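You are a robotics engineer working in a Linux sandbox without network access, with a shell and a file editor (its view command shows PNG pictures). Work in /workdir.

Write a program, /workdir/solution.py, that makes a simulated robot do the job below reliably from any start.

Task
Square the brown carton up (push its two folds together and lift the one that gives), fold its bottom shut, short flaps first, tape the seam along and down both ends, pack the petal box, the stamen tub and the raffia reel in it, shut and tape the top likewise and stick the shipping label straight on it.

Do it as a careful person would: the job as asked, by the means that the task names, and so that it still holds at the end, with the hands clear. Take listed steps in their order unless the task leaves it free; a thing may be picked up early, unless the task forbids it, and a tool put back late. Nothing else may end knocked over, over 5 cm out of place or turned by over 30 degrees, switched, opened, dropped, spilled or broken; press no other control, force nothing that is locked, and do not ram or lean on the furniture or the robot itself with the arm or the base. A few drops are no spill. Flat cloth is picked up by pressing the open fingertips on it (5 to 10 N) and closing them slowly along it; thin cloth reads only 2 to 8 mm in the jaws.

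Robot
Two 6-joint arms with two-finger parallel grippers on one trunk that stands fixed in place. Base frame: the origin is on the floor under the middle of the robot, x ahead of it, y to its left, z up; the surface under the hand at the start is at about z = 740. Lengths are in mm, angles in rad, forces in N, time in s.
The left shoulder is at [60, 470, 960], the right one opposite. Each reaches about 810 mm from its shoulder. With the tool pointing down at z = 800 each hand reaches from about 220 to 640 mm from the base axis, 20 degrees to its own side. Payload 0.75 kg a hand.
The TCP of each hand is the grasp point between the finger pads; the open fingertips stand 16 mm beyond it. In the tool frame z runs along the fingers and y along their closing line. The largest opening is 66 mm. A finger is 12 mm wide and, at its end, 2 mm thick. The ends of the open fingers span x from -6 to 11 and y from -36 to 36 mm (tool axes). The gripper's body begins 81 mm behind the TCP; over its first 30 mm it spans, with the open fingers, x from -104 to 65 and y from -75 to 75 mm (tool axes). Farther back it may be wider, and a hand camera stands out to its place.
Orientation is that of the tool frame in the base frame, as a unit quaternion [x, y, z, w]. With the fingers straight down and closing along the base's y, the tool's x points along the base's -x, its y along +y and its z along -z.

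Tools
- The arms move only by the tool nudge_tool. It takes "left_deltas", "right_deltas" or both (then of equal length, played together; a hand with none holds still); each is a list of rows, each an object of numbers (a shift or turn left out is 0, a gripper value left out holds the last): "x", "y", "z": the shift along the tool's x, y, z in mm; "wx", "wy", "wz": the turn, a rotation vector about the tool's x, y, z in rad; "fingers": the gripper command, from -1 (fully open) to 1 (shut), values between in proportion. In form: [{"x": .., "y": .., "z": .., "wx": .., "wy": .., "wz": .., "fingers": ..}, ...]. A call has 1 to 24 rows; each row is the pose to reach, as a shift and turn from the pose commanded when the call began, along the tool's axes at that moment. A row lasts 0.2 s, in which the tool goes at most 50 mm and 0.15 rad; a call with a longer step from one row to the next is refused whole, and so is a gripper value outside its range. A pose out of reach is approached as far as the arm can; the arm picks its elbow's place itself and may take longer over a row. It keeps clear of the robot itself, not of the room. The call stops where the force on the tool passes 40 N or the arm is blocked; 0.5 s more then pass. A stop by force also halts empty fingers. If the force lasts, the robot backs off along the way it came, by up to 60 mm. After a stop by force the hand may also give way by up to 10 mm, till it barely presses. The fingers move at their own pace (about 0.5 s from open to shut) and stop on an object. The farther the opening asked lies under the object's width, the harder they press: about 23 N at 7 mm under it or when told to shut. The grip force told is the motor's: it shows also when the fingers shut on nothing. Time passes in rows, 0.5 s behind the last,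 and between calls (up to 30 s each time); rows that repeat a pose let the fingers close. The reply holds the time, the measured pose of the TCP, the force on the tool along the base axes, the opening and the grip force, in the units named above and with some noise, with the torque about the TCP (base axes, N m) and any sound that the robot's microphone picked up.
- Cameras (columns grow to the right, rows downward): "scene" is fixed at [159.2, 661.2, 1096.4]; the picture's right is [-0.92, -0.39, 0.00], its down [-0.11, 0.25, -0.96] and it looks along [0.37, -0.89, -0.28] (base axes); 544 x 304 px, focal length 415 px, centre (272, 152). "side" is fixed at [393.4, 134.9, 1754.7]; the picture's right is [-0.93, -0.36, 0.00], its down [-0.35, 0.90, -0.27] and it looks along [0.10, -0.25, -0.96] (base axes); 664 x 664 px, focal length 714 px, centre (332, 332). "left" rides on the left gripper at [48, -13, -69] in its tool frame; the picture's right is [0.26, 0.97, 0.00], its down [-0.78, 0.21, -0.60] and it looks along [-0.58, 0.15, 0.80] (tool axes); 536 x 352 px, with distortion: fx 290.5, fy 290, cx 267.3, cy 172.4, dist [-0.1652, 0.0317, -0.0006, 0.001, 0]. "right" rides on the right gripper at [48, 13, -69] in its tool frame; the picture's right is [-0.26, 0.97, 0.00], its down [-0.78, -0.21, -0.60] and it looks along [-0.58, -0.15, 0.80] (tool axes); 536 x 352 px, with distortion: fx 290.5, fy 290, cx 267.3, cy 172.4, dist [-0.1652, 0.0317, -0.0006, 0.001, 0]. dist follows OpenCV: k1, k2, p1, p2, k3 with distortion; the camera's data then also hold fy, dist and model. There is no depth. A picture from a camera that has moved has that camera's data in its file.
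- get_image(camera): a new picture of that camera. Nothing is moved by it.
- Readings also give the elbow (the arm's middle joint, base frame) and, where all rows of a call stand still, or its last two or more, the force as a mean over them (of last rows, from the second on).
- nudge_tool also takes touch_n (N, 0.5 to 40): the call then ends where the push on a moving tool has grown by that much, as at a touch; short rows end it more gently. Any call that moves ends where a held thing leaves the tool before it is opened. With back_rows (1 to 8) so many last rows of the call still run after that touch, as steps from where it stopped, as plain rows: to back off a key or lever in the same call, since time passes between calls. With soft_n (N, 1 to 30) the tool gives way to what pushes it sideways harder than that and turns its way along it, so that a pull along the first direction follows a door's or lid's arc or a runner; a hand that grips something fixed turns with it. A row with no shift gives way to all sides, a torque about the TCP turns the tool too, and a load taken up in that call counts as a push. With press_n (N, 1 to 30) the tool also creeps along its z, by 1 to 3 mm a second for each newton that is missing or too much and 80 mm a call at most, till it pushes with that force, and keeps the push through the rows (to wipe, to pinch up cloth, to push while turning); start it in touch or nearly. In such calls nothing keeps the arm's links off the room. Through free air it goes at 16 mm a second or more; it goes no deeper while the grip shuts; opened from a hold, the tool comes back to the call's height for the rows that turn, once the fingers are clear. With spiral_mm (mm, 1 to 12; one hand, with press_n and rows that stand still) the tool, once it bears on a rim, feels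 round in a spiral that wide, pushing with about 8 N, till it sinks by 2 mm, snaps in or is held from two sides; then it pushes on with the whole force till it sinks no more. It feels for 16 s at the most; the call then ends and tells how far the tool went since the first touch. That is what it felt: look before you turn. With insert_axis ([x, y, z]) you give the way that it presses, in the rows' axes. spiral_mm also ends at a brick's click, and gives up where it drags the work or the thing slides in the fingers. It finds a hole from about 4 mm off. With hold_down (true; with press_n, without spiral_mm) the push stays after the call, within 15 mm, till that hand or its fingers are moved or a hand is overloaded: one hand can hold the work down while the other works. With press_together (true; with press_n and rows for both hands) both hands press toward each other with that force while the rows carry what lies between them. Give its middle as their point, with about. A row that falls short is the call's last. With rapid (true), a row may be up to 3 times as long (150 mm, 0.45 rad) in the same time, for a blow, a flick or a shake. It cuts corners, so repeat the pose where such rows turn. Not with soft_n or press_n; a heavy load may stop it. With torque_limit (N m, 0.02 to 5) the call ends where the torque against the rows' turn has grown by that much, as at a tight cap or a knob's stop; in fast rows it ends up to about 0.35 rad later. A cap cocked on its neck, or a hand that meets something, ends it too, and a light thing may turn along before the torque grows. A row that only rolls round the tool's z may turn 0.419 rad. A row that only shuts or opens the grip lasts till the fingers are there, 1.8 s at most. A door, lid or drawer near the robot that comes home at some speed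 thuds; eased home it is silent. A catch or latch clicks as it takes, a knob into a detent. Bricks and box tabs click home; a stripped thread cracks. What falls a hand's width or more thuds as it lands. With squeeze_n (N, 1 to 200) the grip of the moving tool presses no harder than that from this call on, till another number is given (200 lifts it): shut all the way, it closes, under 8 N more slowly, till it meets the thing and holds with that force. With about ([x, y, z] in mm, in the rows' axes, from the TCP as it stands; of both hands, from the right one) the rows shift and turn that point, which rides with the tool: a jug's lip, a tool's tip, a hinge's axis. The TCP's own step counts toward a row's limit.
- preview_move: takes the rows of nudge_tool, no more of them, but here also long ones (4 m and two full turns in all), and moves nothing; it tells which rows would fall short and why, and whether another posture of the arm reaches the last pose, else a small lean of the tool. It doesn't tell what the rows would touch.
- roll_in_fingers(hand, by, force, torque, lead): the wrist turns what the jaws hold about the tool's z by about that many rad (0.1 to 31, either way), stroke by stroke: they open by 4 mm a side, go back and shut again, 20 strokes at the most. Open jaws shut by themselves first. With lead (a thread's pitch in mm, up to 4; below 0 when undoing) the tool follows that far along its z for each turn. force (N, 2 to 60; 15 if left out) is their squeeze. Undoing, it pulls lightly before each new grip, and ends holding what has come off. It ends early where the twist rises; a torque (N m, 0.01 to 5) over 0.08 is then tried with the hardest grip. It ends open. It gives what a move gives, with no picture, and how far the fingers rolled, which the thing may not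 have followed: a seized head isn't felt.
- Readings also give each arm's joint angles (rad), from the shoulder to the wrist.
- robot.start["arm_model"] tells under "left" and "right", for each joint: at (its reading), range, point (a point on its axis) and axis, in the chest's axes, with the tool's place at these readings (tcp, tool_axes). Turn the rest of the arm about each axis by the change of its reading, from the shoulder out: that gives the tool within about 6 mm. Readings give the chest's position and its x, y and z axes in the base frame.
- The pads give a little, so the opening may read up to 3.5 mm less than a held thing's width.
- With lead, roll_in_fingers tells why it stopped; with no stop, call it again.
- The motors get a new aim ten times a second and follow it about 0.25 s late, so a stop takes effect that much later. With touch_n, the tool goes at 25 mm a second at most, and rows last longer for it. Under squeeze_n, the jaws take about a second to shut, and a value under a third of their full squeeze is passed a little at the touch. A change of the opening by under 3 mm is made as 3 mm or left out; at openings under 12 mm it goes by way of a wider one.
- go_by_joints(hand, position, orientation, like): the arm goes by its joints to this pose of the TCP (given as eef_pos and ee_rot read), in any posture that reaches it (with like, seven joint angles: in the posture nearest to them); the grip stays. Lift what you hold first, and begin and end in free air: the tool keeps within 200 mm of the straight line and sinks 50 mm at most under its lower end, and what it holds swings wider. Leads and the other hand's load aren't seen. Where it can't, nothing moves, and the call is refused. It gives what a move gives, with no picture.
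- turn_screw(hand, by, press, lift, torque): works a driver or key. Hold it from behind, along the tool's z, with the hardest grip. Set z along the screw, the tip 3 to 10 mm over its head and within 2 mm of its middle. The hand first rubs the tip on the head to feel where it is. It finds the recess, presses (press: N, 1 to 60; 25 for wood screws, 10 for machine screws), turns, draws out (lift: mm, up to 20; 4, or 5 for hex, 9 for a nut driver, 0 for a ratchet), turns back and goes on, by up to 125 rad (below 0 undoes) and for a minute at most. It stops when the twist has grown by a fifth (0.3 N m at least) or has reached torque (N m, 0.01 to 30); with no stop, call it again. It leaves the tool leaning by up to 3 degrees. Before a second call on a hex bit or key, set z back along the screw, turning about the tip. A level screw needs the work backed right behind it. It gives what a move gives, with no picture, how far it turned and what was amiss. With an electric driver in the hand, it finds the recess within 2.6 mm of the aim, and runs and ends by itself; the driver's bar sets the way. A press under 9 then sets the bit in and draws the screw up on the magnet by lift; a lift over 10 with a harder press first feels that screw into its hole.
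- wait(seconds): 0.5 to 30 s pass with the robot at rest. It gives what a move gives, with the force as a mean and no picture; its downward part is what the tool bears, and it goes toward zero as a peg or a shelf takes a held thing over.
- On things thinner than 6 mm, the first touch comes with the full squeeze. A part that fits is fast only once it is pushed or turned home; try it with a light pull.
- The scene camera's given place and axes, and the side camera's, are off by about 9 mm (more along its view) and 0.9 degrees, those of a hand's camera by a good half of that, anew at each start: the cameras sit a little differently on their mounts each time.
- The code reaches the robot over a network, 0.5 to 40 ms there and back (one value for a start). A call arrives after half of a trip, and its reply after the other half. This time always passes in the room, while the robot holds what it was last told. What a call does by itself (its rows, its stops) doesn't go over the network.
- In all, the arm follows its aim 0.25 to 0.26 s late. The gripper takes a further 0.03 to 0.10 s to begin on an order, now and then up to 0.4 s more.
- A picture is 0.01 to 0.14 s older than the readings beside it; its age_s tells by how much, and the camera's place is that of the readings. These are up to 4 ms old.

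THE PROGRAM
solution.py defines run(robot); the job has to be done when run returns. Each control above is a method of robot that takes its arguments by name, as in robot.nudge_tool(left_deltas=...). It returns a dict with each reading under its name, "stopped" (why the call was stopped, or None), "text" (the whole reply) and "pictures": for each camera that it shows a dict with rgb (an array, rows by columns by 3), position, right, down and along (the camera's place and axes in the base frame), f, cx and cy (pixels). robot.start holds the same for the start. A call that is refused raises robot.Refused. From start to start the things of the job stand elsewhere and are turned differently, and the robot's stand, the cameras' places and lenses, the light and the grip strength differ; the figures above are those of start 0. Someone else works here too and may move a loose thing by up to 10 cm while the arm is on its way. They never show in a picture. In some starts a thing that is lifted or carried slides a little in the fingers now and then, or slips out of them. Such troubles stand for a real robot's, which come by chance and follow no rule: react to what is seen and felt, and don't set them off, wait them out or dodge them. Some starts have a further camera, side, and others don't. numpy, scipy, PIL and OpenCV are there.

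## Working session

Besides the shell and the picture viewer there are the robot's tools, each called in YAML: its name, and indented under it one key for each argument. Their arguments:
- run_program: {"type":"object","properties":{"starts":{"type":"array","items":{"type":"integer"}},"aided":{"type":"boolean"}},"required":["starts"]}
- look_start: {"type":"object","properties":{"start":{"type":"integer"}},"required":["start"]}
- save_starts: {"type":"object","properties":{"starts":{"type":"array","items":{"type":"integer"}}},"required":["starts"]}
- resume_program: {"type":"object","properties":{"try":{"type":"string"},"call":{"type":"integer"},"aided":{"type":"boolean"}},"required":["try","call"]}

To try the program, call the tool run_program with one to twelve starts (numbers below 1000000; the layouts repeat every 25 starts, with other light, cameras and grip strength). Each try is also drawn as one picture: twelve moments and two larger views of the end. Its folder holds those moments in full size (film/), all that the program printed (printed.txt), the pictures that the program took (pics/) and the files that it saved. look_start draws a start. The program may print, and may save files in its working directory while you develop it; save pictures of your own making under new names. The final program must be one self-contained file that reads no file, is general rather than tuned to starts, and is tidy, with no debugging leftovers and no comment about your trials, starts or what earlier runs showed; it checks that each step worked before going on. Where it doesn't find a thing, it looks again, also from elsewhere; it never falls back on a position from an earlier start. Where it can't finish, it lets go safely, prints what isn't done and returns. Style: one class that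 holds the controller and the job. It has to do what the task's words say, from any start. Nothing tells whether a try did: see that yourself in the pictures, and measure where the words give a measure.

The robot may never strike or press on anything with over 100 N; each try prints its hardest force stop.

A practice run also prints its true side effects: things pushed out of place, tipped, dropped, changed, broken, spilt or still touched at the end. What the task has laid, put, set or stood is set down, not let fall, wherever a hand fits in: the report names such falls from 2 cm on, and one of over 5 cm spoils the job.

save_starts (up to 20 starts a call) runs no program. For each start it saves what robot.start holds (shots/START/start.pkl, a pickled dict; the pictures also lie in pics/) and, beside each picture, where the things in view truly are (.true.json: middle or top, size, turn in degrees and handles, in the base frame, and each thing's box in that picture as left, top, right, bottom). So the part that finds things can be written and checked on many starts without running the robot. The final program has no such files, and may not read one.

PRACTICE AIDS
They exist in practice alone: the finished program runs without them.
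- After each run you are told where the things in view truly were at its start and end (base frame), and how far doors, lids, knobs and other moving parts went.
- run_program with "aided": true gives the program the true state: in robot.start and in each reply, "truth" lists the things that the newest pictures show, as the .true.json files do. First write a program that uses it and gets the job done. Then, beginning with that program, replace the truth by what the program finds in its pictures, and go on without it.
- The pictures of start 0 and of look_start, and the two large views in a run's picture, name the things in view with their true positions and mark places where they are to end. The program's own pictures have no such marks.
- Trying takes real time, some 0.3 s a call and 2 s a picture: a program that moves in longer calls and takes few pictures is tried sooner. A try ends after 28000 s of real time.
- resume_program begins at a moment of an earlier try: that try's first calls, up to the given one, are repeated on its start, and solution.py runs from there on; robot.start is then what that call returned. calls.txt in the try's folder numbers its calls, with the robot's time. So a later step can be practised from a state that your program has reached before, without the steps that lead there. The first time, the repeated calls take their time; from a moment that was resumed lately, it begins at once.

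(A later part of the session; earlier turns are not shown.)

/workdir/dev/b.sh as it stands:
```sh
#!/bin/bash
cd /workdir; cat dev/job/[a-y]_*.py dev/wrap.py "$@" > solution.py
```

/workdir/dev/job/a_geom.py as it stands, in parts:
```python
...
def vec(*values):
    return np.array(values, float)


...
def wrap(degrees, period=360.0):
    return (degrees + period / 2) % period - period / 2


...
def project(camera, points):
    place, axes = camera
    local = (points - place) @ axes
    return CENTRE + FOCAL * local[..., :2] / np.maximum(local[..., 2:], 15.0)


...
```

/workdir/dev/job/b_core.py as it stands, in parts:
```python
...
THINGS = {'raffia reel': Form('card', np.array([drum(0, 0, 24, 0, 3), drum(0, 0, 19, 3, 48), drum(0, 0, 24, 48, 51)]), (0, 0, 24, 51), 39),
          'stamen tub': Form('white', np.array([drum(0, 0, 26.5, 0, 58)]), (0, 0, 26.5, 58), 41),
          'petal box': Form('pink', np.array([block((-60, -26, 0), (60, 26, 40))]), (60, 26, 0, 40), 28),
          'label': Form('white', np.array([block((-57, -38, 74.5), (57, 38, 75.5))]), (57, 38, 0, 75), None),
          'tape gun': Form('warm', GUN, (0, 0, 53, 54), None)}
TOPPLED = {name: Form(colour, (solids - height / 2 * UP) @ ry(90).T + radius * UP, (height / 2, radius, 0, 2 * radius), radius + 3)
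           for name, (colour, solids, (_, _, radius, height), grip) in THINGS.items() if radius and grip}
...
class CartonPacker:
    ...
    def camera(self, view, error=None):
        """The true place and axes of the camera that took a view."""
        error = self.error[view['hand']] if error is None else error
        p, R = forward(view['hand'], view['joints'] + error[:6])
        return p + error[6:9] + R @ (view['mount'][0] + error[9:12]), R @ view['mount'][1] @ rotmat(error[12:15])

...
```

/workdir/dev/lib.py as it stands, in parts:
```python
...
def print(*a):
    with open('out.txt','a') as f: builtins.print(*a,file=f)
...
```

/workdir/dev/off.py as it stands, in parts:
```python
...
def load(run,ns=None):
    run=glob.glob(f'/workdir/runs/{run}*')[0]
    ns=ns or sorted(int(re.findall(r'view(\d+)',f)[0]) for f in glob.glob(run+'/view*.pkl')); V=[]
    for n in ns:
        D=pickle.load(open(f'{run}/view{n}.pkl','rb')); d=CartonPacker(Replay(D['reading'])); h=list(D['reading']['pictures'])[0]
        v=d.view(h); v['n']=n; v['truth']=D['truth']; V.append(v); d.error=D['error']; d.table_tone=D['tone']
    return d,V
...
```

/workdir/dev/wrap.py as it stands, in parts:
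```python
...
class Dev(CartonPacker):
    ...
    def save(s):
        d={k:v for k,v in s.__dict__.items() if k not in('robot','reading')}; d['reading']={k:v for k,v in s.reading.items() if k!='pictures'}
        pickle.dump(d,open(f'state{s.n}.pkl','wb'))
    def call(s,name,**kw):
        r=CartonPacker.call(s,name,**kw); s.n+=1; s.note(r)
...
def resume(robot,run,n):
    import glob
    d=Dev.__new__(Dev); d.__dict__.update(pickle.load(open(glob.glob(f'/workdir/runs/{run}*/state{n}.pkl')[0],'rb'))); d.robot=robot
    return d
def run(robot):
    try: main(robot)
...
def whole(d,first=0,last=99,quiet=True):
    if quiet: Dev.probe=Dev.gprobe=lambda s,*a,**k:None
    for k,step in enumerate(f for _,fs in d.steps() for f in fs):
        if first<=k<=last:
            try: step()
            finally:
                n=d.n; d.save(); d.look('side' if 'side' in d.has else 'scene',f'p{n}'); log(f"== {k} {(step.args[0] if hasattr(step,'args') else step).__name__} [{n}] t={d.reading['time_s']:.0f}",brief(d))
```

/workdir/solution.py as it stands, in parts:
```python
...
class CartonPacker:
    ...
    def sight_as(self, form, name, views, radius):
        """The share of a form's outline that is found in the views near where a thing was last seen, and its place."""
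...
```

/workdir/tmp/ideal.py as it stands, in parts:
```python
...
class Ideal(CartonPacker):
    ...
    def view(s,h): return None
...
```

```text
truly, at the start (base frame, mm): brown carton middle [433.0, -36.0, 742.0], turned -104.0 degrees; petal box middle [319.0, 286.0, 760.0], turned -106.0 degrees; brown carton inside top [390.0, -25.0, 828.0], turned -104.0 degrees; stamen tub middle [453.0, 343.0, 769.0], turned -90.0 degrees; raffia reel middle [442.0, 235.0, 765.0], turned -84.0 degrees; shipping label middle [560.0, 308.0, 815.0], turned -118.0 degrees; brown carton front bottom flap middle [342.0, -14.0, 742.0], turned to 0.0 degrees (shut 90.0, open 0.0); brown carton back bottom flap middle [302.0, -179.0, 752.0], turned to 0.0 degrees (shut 90.0, open 0.0); brown carton left bottom flap middle [354.0, 19.0, 749.0], turned to 0.0 degrees (shut 90.0, open 0.0); brown carton back wall middle [393.0, -201.0, 752.0], turned to 178.0 degrees (shut 90.0, open 0.0); brown carton left wall middle [441.0, -2.0, 749.0], turned to 2.0 degrees (shut 90.0, open 0.0); brown carton front top flap middle [524.0, -58.0, 742.0], turned to 0.0 degrees (shut 90.0, open 0.0); brown carton left top flap middle [529.0, -23.0, 749.0], turned to 0.0 degrees (shut 90.0, open 0.0); brown carton back top flap middle [484.0, -223.0, 752.0], turned to 0.0 degrees (shut 90.0, open 0.0); label feeder middle [583.0, 296.0, 777.0], turned -118.0 degrees
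truly, at the end (base frame, mm): brown carton middle [433.0, -36.0, 742.0], turned -104.0 degrees; petal box middle [319.0, 286.0, 760.0], turned -106.0 degrees; brown carton inside top [390.0, -25.0, 828.0], turned -104.0 degrees; stamen tub middle [453.0, 343.0, 769.0], turned -90.0 degrees; raffia reel middle [442.0, 235.0, 765.0], turned -84.0 degrees; shipping label middle [560.0, 308.0, 815.0], turned -118.0 degrees; brown carton front bottom flap middle [342.0, -14.0, 742.0], turned to 0.0 degrees (shut 90.0, open 0.0); brown carton back bottom flap middle [302.0, -179.0, 752.0], turned to 0.0 degrees (shut 90.0, open 0.0); brown carton left bottom flap middle [354.0, 19.0, 749.0], turned to 0.0 degrees (shut 90.0, open 0.0); brown carton back wall middle [393.0, -201.0, 752.0], turned to 178.0 degrees (shut 90.0, open 0.0); brown carton left wall middle [441.0, -2.0, 749.0], turned to 2.0 degrees (shut 90.0, open 0.0); brown carton front top flap middle [524.0, -58.0, 742.0], turned to 0.0 degrees (shut 90.0, open 0.0); brown carton left top flap middle [529.0, -23.0, 749.0], turned to 0.0 degrees (shut 90.0, open 0.0); brown carton back top flap middle [484.0, -223.0, 752.0], turned to 0.0 degrees (shut 90.0, open 0.0); label feeder middle [583.0, 296.0, 777.0], turned -118.0 degrees
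truly, parts that move: brown carton front bottom flap turns from 90 (shut) to 0 (open) degrees: 0 at the start, 0 to 0 on the way, 0 at the end; brown carton back bottom flap turns from 90 (shut) to 0 (open) degrees: 0 at the start, 0 to 0 on the way, 0 at the end; brown carton left bottom flap turns from 90 (shut) to 0 (open) degrees: 0 at the start, 0 to 0 on the way, 0 at the end; brown carton back wall turns from 90 (shut) to 0 (open) degrees: 178 at the start, 178 to 178 on the way, 178 at the end; brown carton left wall turns from 90 (shut) to 0 (open) degrees: 2 at the start, 2 to 2 on the way, 2 at the end; brown carton front top flap turns from 90 (shut) to 0 (open) degrees: 0 at the start, 0 to 0 on the way, 0 at the end; brown carton left top flap turns from 90 (shut) to 0 (open) degrees: 0 at the start, 0 to 0 on the way, 0 at the end; brown carton back top flap turns from 90 (shut) to 0 (open) degrees: 0 at the start, 0 to 0 on the way, 0 at the end

start 215: the program ran to its end; ended at 1 s after 1 calls; force stops 0; side effects: none; picture: runs/124_start215/film.png
truly, at the start (base frame, mm): brown carton middle [500.0, -205.0, 742.0], turned -105.0 degrees; petal box middle [368.0, 118.0, 760.0], turned 111.0 degrees; brown carton inside top [457.0, -193.0, 828.0], turned -105.0 degrees; stamen tub middle [462.0, 167.0, 769.0], turned -88.0 degrees; raffia reel middle [485.0, 92.0, 765.0], turned -95.0 degrees; shipping label middle [630.0, 144.0, 815.0], turned -109.0 degrees; brown carton front bottom flap middle [410.0, -180.0, 742.0], turned to 0.0 degrees (shut 90.0, open 0.0); brown carton back bottom flap middle [365.0, -344.0, 752.0], turned to 0.0 degrees (shut 90.0, open 0.0); brown carton left bottom flap middle [423.0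, -147.0, 749.0], turned to 0.0 degrees (shut 90.0, open 0.0); brown carton right bottom flap middle [359.0, -379.0, 745.0], turned to -0.0 degrees (shut 90.0, open 0.0); brown carton back wall middle [455.0, -369.0, 752.0], turned to 178.0 degrees (shut 90.0, open 0.0); brown carton left wall middle [509.0, -171.0, 749.0], turned to 2.0 degrees (shut 90.0, open 0.0); brown carton front top flap middle [591.0, -229.0, 742.0], turned to 0.0 degrees (shut 90.0, open 0.0); brown carton left top flap middle [596.0, -195.0, 749.0], turned to 0.0 degrees (shut 90.0, open 0.0); brown carton back top flap middle [546.0, -393.0, 752.0], turned to 0.0 degrees (shut 90.0, open 0.0)
truly, at the end (base frame, mm): brown carton middle [500.0, -205.0, 742.0], turned -105.0 degrees; petal box middle [368.0, 118.0, 760.0], turned 111.0 degrees; brown carton inside top [457.0, -193.0, 828.0], turned -105.0 degrees; stamen tub middle [462.0, 167.0, 769.0], turned -88.0 degrees; raffia reel middle [485.0, 92.0, 765.0], turned -95.0 degrees; shipping label middle [630.0, 144.0, 815.0], turned -109.0 degrees; brown carton front bottom flap middle [410.0, -180.0, 742.0], turned to 0.0 degrees (shut 90.0, open 0.0); brown carton back bottom flap middle [365.0, -344.0, 752.0], turned to 0.0 degrees (shut 90.0, open 0.0); brown carton left bottom flap middle [423.0, -147.0, 749.0], turned to 0.0 degrees (shut 90.0, open 0.0); brown carton right bottom flap middle [359.0, -379.0, 745.0], turned to -0.0 degrees (shut 90.0, open 0.0); brown carton back wall middle [455.0, -369.0, 752.0], turned to 178.0 degrees (shut 90.0, open 0.0); brown carton left wall middle [509.0, -171.0, 749.0], turned to 2.0 degrees (shut 90.0, open 0.0); brown carton front top flap middle [591.0, -229.0, 742.0], turned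 to 0.0 degrees (shut 90.0, open 0.0); brown carton left top flap middle [596.0, -195.0, 749.0], turned to 0.0 degrees (shut 90.0, open 0.0); brown carton back top flap middle [546.0, -393.0, 752.0], turned to 0.0 degrees (shut 90.0, open 0.0)
truly, parts that move: brown carton front bottom flap turns from 90 (shut) to 0 (open) degrees: 0 at the start, 0 to 0 on the way, 0 at the end; brown carton back bottom flap turns from 90 (shut) to 0 (open) degrees: 0 at the start, 0 to 0 on the way, 0 at the end; brown carton left bottom flap turns from 90 (shut) to 0 (open) degrees: 0 at the start, 0 to 0 on the way, 0 at the end; brown carton right bottom flap turns from 90 (shut) to 0 (open) degrees: -0 at the start, -0 to -0 on the way, -0 at the end; brown carton back wall turns from 90 (shut) to 0 (open) degrees: 178 at the start, 178 to 178 on the way, 178 at the end; brown carton left wall turns from 90 (shut) to 0 (open) degrees: 2 at the start, 2 to 2 on the way, 2 at the end; brown carton front top flap turns from 90 (shut) to 0 (open) degrees: 0 at the start, 0 to 0 on the way, 0 at the end; brown carton left top flap turns from 90 (shut) to 0 (open) degrees: 0 at the start, 0 to 0 on the way, 0 at the end

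start 204: the program ran to its end; ended at 2 s after 1 calls; force stops 0; side effects: none; picture: runs/124_start204/film.png
truly, at the start (base frame, mm): brown carton middle [481.0, -191.0, 742.0], turned -87.0 degrees; petal box middle [329.0, 209.0, 760.0], turned -116.0 degrees; brown carton inside top [436.0, -193.0, 828.0], turned -87.0 degrees; stamen tub middle [429.0, 209.0, 769.0], turned -80.0 degrees; raffia reel middle [428.0, 103.0, 765.0], turned -81.0 degrees; shipping label middle [535.0, 132.0, 815.0], turned -56.0 degrees; brown carton left bottom flap middle [389.0, -160.0, 749.0], turned to 0.0 degrees (shut 90.0, open 0.0); brown carton front bottom flap middle [387.0, -195.0, 742.0], turned to 0.0 degrees (shut 90.0, open 0.0); brown carton left wall middle [479.0, -156.0, 749.0], turned to 2.0 degrees (shut 90.0, open 0.0); brown carton back bottom flap middle [395.0, -365.0, 752.0], turned to 0.0 degrees (shut 90.0, open 0.0); label feeder middle [557.0, 146.0, 777.0], turned -56.0 degrees; brown carton back wall middle [489.0, -361.0, 752.0], turned to 178.0 degrees (shut 90.0, open 0.0); brown carton left top flap middle [569.0, -151.0, 749.0], turned to 0.0 degrees (shut 90.0, open 0.0); brown carton front top flap middle [575.0, -186.0, 742.0], turned to 0.0 degrees (shut 90.0, open 0.0); brown carton back top flap middle [583.0, -356.0, 752.0], turned to 0.0 degrees (shut 90.0, open 0.0); red tape gun middle [470.0, -572.0, 769.0], turned -23.0 degrees
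truly, at the end (base frame, mm): brown carton middle [481.0, -191.0, 742.0], turned -87.0 degrees; petal box middle [329.0, 209.0, 760.0], turned -116.0 degrees; brown carton inside top [436.0, -193.0, 828.0], turned -87.0 degrees; stamen tub middle [429.0, 209.0, 769.0], turned -80.0 degrees; raffia reel middle [428.0, 103.0, 765.0], turned -81.0 degrees; shipping label middle [535.0, 132.0, 815.0], turned -56.0 degrees; brown carton left bottom flap middle [389.0, -160.0, 749.0], turned to 0.0 degrees (shut 90.0, open 0.0); brown carton front bottom flap middle [387.0, -195.0, 742.0], turned to 0.0 degrees (shut 90.0, open 0.0); brown carton left wall middle [479.0, -156.0, 749.0], turned to 2.0 degrees (shut 90.0, open 0.0); brown carton back bottom flap middle [395.0, -365.0, 752.0], turned to 0.0 degrees (shut 90.0, open 0.0); brown carton back wall middle [489.0, -361.0, 752.0], turned to 178.0 degrees (shut 90.0, open 0.0); brown carton left top flap middle [569.0, -151.0, 749.0], turned to 0.0 degrees (shut 90.0, open 0.0); brown carton front top flap middle [575.0, -186.0, 742.0], turned to 0.0 degrees (shut 90.0, open 0.0); brown carton back top flap middle [583.0, -356.0, 752.0], turned to 0.0 degrees (shut 90.0, open 0.0); red tape gun middle [470.0, -572.0, 769.0], turned -23.0 degrees
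truly, parts that move: brown carton left bottom flap turns from 90 (shut) to 0 (open) degrees: 0 at the start, 0 to 0 on the way, 0 at the end; brown carton front bottom flap turns from 90 (shut) to 0 (open) degrees: 0 at the start, 0 to 0 on the way, 0 at the end; brown carton left wall turns from 90 (shut) to 0 (open) degrees: 2 at the start, 2 to 2 on the way, 2 at the end; brown carton back bottom flap turns from 90 (shut) to 0 (open) degrees: 0 at the start, 0 to 0 on the way, 0 at the end; brown carton back wall turns from 90 (shut) to 0 (open) degrees: 178 at the start, 178 to 178 on the way, 178 at the end; brown carton left top flap turns from 90 (shut) to 0 (open) degrees: 0 at the start, 0 to 0 on the way, 0 at the end; brown carton front top flap turns from 90 (shut) to 0 (open) degrees: 0 at the start, 0 to 0 on the way, 0 at the end; brown carton back top flap turns from 90 (shut) to 0 (open) degrees: 0 at the start, 0 to 0 on the way, 0 at the end
```

```bash
cd /workdir && cat runs/124_start213/out.txt
```

```text
TRACE PicklingError("Can't pickle <class '<run_path>.Form'>: import of module '<run_path>' failed") 
   main: whole(Dev(robot),quiet=False) 
   whole: n=d.n; d.save(); d.look('side' if 'side' in d.has else 'scene',f'p{n}'); log(f"== {k} {(step.args[0] if hasatt 
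   save: pickle.dump(d,open(f'state{s.n}.pkl','wb'))
```

```bash
cd /workdir && python3 - <<'E'
s=open('dev/wrap.py').read()
s=s.replace("d['reading']={k:v for k,v in s.reading.items() if k!='pictures'}\n","d['reading']={k:v for k,v in s.reading.items() if k!='pictures'}\n        d['forms']={k:v is THINGS[k] for k,v in s.forms.items()}\n")
s=s.replace("d.robot=robot\n    return d","d.robot=robot\n    d.forms={k:THINGS[k] if getattr(d,'forms',{}).get(k,True) else TOPPLED[k] for k in THINGS}; d.handled=getattr(d,'handled',set()); d.ripped=False\n    return d")
open('dev/wrap.py','w').write(s)
E
cat > dev/smoke.py <<'E'
def main(robot): whole(Dev(robot),0,0)
E
bash dev/b.sh dev/smoke.py; grep -n "forms" dev/wrap.py | cut -c1-120
```

```text
17:        d['forms']={k:v is THINGS[k] for k,v in s.forms.items()}
52:    d.forms={k:THINGS[k] if getattr(d,'forms',{}).get(k,True) else TOPPLED[k] for k in THINGS}; d.handled=getattr(d,'
```

run_program:
  starts: [213]
  aided: true

```text
start 213: the program ran to its end; ended at 56 s after 56 calls; force stops 0; side effects: none; picture: runs/125_start213/film.png
truly, at the start (base frame, mm): brown carton middle [485.0, -89.0, 742.0], turned -86.0 degrees; petal box middle [368.0, 180.0, 760.0], turned -25.0 degrees; brown carton inside top [440.0, -92.0, 828.0], turned -86.0 degrees; stamen tub middle [475.0, 215.0, 769.0], turned -90.0 degrees; raffia reel middle [480.0, 82.0, 765.0], turned -98.0 degrees; shipping label middle [585.0, 125.0, 815.0], turned -53.0 degrees; brown carton front bottom flap middle [391.0, -95.0, 742.0], turned to 0.0 degrees (shut 90.0, open 0.0); brown carton left bottom flap middle [392.0, -60.0, 749.0], turned to 0.0 degrees (shut 90.0, open 0.0); brown carton back bottom flap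 middle [402.0, -265.0, 752.0], turned to 0.0 degrees (shut 90.0, open 0.0); brown carton left wall middle [482.0, -54.0, 749.0], turned to 2.0 degrees (shut 90.0, open 0.0); brown carton back wall middle [496.0, -259.0, 752.0], turned to 178.0 degrees (shut 90.0, open 0.0); brown carton right bottom flap middle [408.0, -300.0, 745.0], turned to -0.0 degrees (shut 90.0, open 0.0); brown carton right wall middle [498.0, -294.0, 745.0], turned to 2.0 degrees (shut 90.0, open 0.0); brown carton front top flap middle [578.0, -83.0, 742.0], turned to 0.0 degrees (shut 90.0, open 0.0); brown carton left top flap middle [572.0, -48.0, 749.0], turned to 0.0 degrees (shut 90.0, open 0.0); brown carton back top flap middle [589.0, -252.0, 752.0], turned to 0.0 degrees (shut 90.0, open 0.0)
truly, at the end (base frame, mm): brown carton middle [485.0, -89.0, 742.0], turned -86.0 degrees; petal box middle [368.0, 180.0, 760.0], turned -25.0 degrees; brown carton inside top [440.0, -92.0, 828.0], turned -86.0 degrees; stamen tub middle [475.0, 215.0, 769.0], turned -90.0 degrees; raffia reel middle [480.0, 82.0, 765.0], turned -98.0 degrees; shipping label middle [585.0, 125.0, 815.0], turned -53.0 degrees; red tape gun middle [506.0, -499.0, 769.0], turned -2.0 degrees
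truly, parts that move: brown carton front bottom flap turns from 90 (shut) to 0 (open) degrees: 0 at the start, 0 to 0 on the way, 0 at the end; brown carton left bottom flap turns from 90 (shut) to 0 (open) degrees: 0 at the start, 0 to 0 on the way, 0 at the end; brown carton back bottom flap turns from 90 (shut) to 0 (open) degrees: 0 at the start, 0 to 0 on the way, 0 at the end; brown carton left wall turns from 90 (shut) to 0 (open) degrees: 2 at the start, 2 to 2 on the way, 2 at the end; brown carton back wall turns from 90 (shut) to 0 (open) degrees: 178 at the start, 178 to 178 on the way, 178 at the end; brown carton right bottom flap turns from 90 (shut) to 0 (open) degrees: -0 at the start, -0 to -0 on the way, -0 at the end; brown carton right wall turns from 90 (shut) to 0 (open) degrees: 2 at the start, 2 to 2 on the way, 2 at the end; brown carton front top flap turns from 90 (shut) to 0 (open) degrees: 0 at the start, 0 to 0 on the way, 0 at the end
```

```bash
cd /workdir && cat dev/off.py; grep -n "spot raffia\|spot stamen\|^== " runs/123_start215/out.txt | head -50
```

```text
"""offline helpers: loads the job code and the views that a run saved"""
import glob,re,sys,os
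exec(''.join(open(f).read() for f in sorted(glob.glob('/workdir/dev/job/[a-y]_*.py'))+['/workdir/dev/wrap.py']),globals())
log=print
class Replay:
    def __init__(s,r): s.start=r
    def get_image(s,camera): return s.start
def load(run,ns=None):
    run=glob.glob(f'/workdir/runs/{run}*')[0]
    ns=ns or sorted(int(re.findall(r'view(\d+)',f)[0]) for f in glob.glob(run+'/view*.pkl')); V=[]
    for n in ns:
        D=pickle.load(open(f'{run}/view{n}.pkl','rb')); d=CartonPacker(Replay(D['reading'])); h=list(D['reading']['pictures'])[0]
        v=d.view(h); v['n']=n; v['truth']=D['truth']; V.append(v); d.error=D['error']; d.table_tone=D['tone']
    return d,V
def picture(v):
    g=np.exp(np.stack([v['tone'][...,1],0*v['light'],v['tone'][...,0]],-1)); g=g/g.mean(2,keepdims=True)*(v['light'][...,None]+4)-4
    return (255*np.clip(g/255,0,1)**0.8).astype(np.uint8)
def overlay(d,v,solids,colour=None,cam=None,zoom=1):
    im=cv2.resize(picture(v),None,fx=zoom,fy=zoom); cam=cam or d.camera(v); m=outline(cam,solids)
    if not len(m): return im
    px=locate(cam,solids,m); o=find_edges(d.shows(v,colour),d.clear(v,colour),px,m[:,3:],3) if colour else np.zeros(len(m))
    for p,k in zip(px,o): cv2.circle(im,tuple(np.round(((p+.5)*zoom-.5)*16).astype(int)),16,(0,255,0) if abs(k)<1.5 else (0,0,255),-1,shift=4)
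    return im
sys.path.insert(0,'/workdir/tmp'); from mont import mont
3:== 0 calibrate [55] t=55 w 2 B ? 0 ? -0 T ? ? ? ? (500,-205,742 -105 0) | reel 485,92,765 -95 | tub 462,167,769 -88 | box 368,118,760 111 | label 630,144,815 -109 | gun 489,-591,769 22
8:  spot raffia reel [486.  92.   0.] 0.77
10:  spot stamen tub [466. 168.   0.] 0.85
14:== 1 survey [79] t=80 w 2 B 0 0 0 -0 T ? ? 0 ? (500,-205,742 -105 0) | reel 485,92,765 -95 | tub 462,167,769 -88 | box 368,118,760 111 | label 630,144,815 -109 | gun 489,-591,769 22
16:  spot raffia reel [486.  92.   0.] 0.8
24:  spot raffia reel [490. 108.   0.] 0.82
26:  spot stamen tub [466. 168.   0.] 0.86
31:  spot raffia reel [490. 108.   0.] 0.8
36:  spot raffia reel [530. 212.   0.] 0.84
38:== 2 clear_goods [167] t=167 w 2 B ? 0 0 -0 T ? ? ? ? (500,-205,742 -105 0) | reel 526,212,765 -19 | tub 462,167,769 -88 | box 368,118,760 111 | label 630,144,815 -109 | gun 489,-591,769 22
51:== 3 square [235] t=235 w 66 B 0 0 0 -0 T ? 0 0 0 (451,-133,742 -105 0) | reel 526,212,765 -19 | tub 462,167,769 -88 | box 368,118,760 111 | label 630,144,815 -109
60:== 4 stand_up [265] t=269 w 74 B 0 -1 0 -0 T 1 -0 0 0 (340,-90,877 -115 90) | reel 526,212,765 -19 | tub 462,167,769 -88 | box 368,118,760 111 | label 630,144,815 -109
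74:== 5 stiffen [301] t=302 w 91 B 0 3 61 -0 T ? -1 0 0 (307,-135,876 -114 90) | reel 526,212,765 -19 | tub 462,167,769 -88 | box 368,118,760 111 | label 630,144,815 -109
113:== 6 fold_shut [443] t=462 w 90 B 71 0 89 88 T 1 ? 0 0 (409,-48,883 153 90) | reel 526,212,765 -19 | tub 462,167,769 -88 | box 368,118,760 111 | label 630,144,815 -109
```

```bash
cd /workdir && cat > tmp/t60.py <<'E'
exec(open('/workdir/dev/off.py').read())
log=lambda *a:None
import time
for run in sorted(glob.glob('/workdir/runs/123_start*')):
    run=os.path.basename(run); t=open(f'/workdir/runs/{run}/out.txt').read()
    m8=re.search(r'== 8 \w+ \[(\d+)\]',t); m9=re.search(r'== 9 \w+ \[(\d+)\]',t)
    if not m8: continue
    a,b=int(m8[1]),int(m9[1]) if m9 else 9999
    ns=[n for n in sorted(int(re.findall(r'view(\d+)',f)[0]) for f in glob.glob(f'/workdir/runs/{run}/view*.pkl')) if a<n<b]
    d,V=load(run,ns); S=pickle.load(open(f'/workdir/runs/{run}/state{ns[0]}.pkl','rb')); d.edge=S['edge']
    out=[]
    for v,w in zip(V,V[1:]):
        if v['hand']=='left'==w['hand'] and w['n']-v['n']<=4:
            S=pickle.load(open(f'/workdir/runs/{run}/state{v["n"]}.pkl','rb')); d.things=dict(S['things'])
            for name in TOPPLED:
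                if name not in S['loose']: continue
                px=project(d.camera(v),vec(*d.things[name][:2],770)); px2=project(d.camera(w),vec(*d.things[name][:2],770))
                if np.linalg.norm(px-px2)>25: continue
                u=d.sight_as(THINGS[name],name,[v,w],130); k=d.sight_as(TOPPLED[name],name,[v,w],130)
                out.append(f"{name[-4:]} {u[0]:.2f}/{k[0]:.2f}")
    print(run,*out,sep=' | ',flush=True)
E
time python3 tmp/t60.py
```

```text
123_start200 | reel 0.68/0.34 | reel 0.97/0.53 |  tub 0.55/0.36 | reel 0.77/0.35 |  tub 0.61/0.37 | reel 0.69/0.39 | reel 0.92/0.45
123_start202 | reel 0.80/0.45 |  tub 0.49/0.45 | reel 0.75/0.45 |  tub 0.59/0.37 | reel 0.78/0.50 |  tub 0.50/0.40 | reel 0.72/0.46 |  tub 0.60/0.35 | reel 0.80/0.49 |  tub 0.49/0.47 | reel 0.72/0.48 |  tub 0.57/0.33 | reel 0.77/0.49 |  tub 0.50/0.40 | reel 0.71/0.49 |  tub 0.59/0.36 | reel 0.77/0.47 |  tub 0.49/0.42 | reel 0.72/0.45 |  tub 0.59/0.34 |  tub 0.58/0.37 |  tub 0.59/0.35
123_start204 | reel 0.80/0.47 |  tub 0.63/0.41 |  tub 0.63/0.41 |  tub 0.59/0.38
123_start208 | reel 0.97/0.48 |  tub 0.69/0.34 | reel 0.89/0.42 |  tub 0.59/0.36 | reel 0.95/0.46 |  tub 0.69/0.30 | reel 0.92/0.43 |  tub 0.60/0.37 |  tub 0.60/0.39 |  tub 0.59/0.33
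123_start209 | reel 0.97/0.43 |  tub 0.61/0.32 | reel 0.97/0.41 |  tub 0.61/0.35 | reel 0.93/0.43 | reel 0.89/0.43
123_start211 | reel 0.92/0.47 |  tub 0.57/0.37 | reel 0.90/0.47 |  tub 0.59/0.39 | reel 0.95/0.49 | reel 1.00/0.46
123_start212 | reel 0.85/0.40 |  tub 0.52/0.35 | reel 0.82/0.38 |  tub 0.57/0.35 | reel 0.90/0.44 |  tub 0.57/0.37 | reel 0.85/0.48 | reel 0.92/0.54
123_start217 | reel 0.81/0.43 |  tub 0.73/0.35 | reel 0.85/0.51 |  tub 0.56/0.36 | reel 0.95/0.47 |  tub 0.59/0.37 | reel 0.89/0.44 | reel 0.77/0.48
123_start219 | reel 0.89/0.48 |  tub 0.52/0.38 | reel 0.75/0.39 |  tub 0.59/0.35 | reel 0.93/0.42 |  tub 0.52/0.36 | reel 0.85/0.36 |  tub 0.59/0.37 | reel 1.00/0.43 |  tub 0.59/0.37 | reel 1.00/0.49 | reel 0.93/0.51
real	0m18.302s
user	0m17.720s
sys	0m0.873s
```

```bash
cd /workdir && bash dev/b.sh dev/all.py && tail -2 solution.py
```

```text
def main(robot):
    whole(Dev(robot),quiet=False)
```

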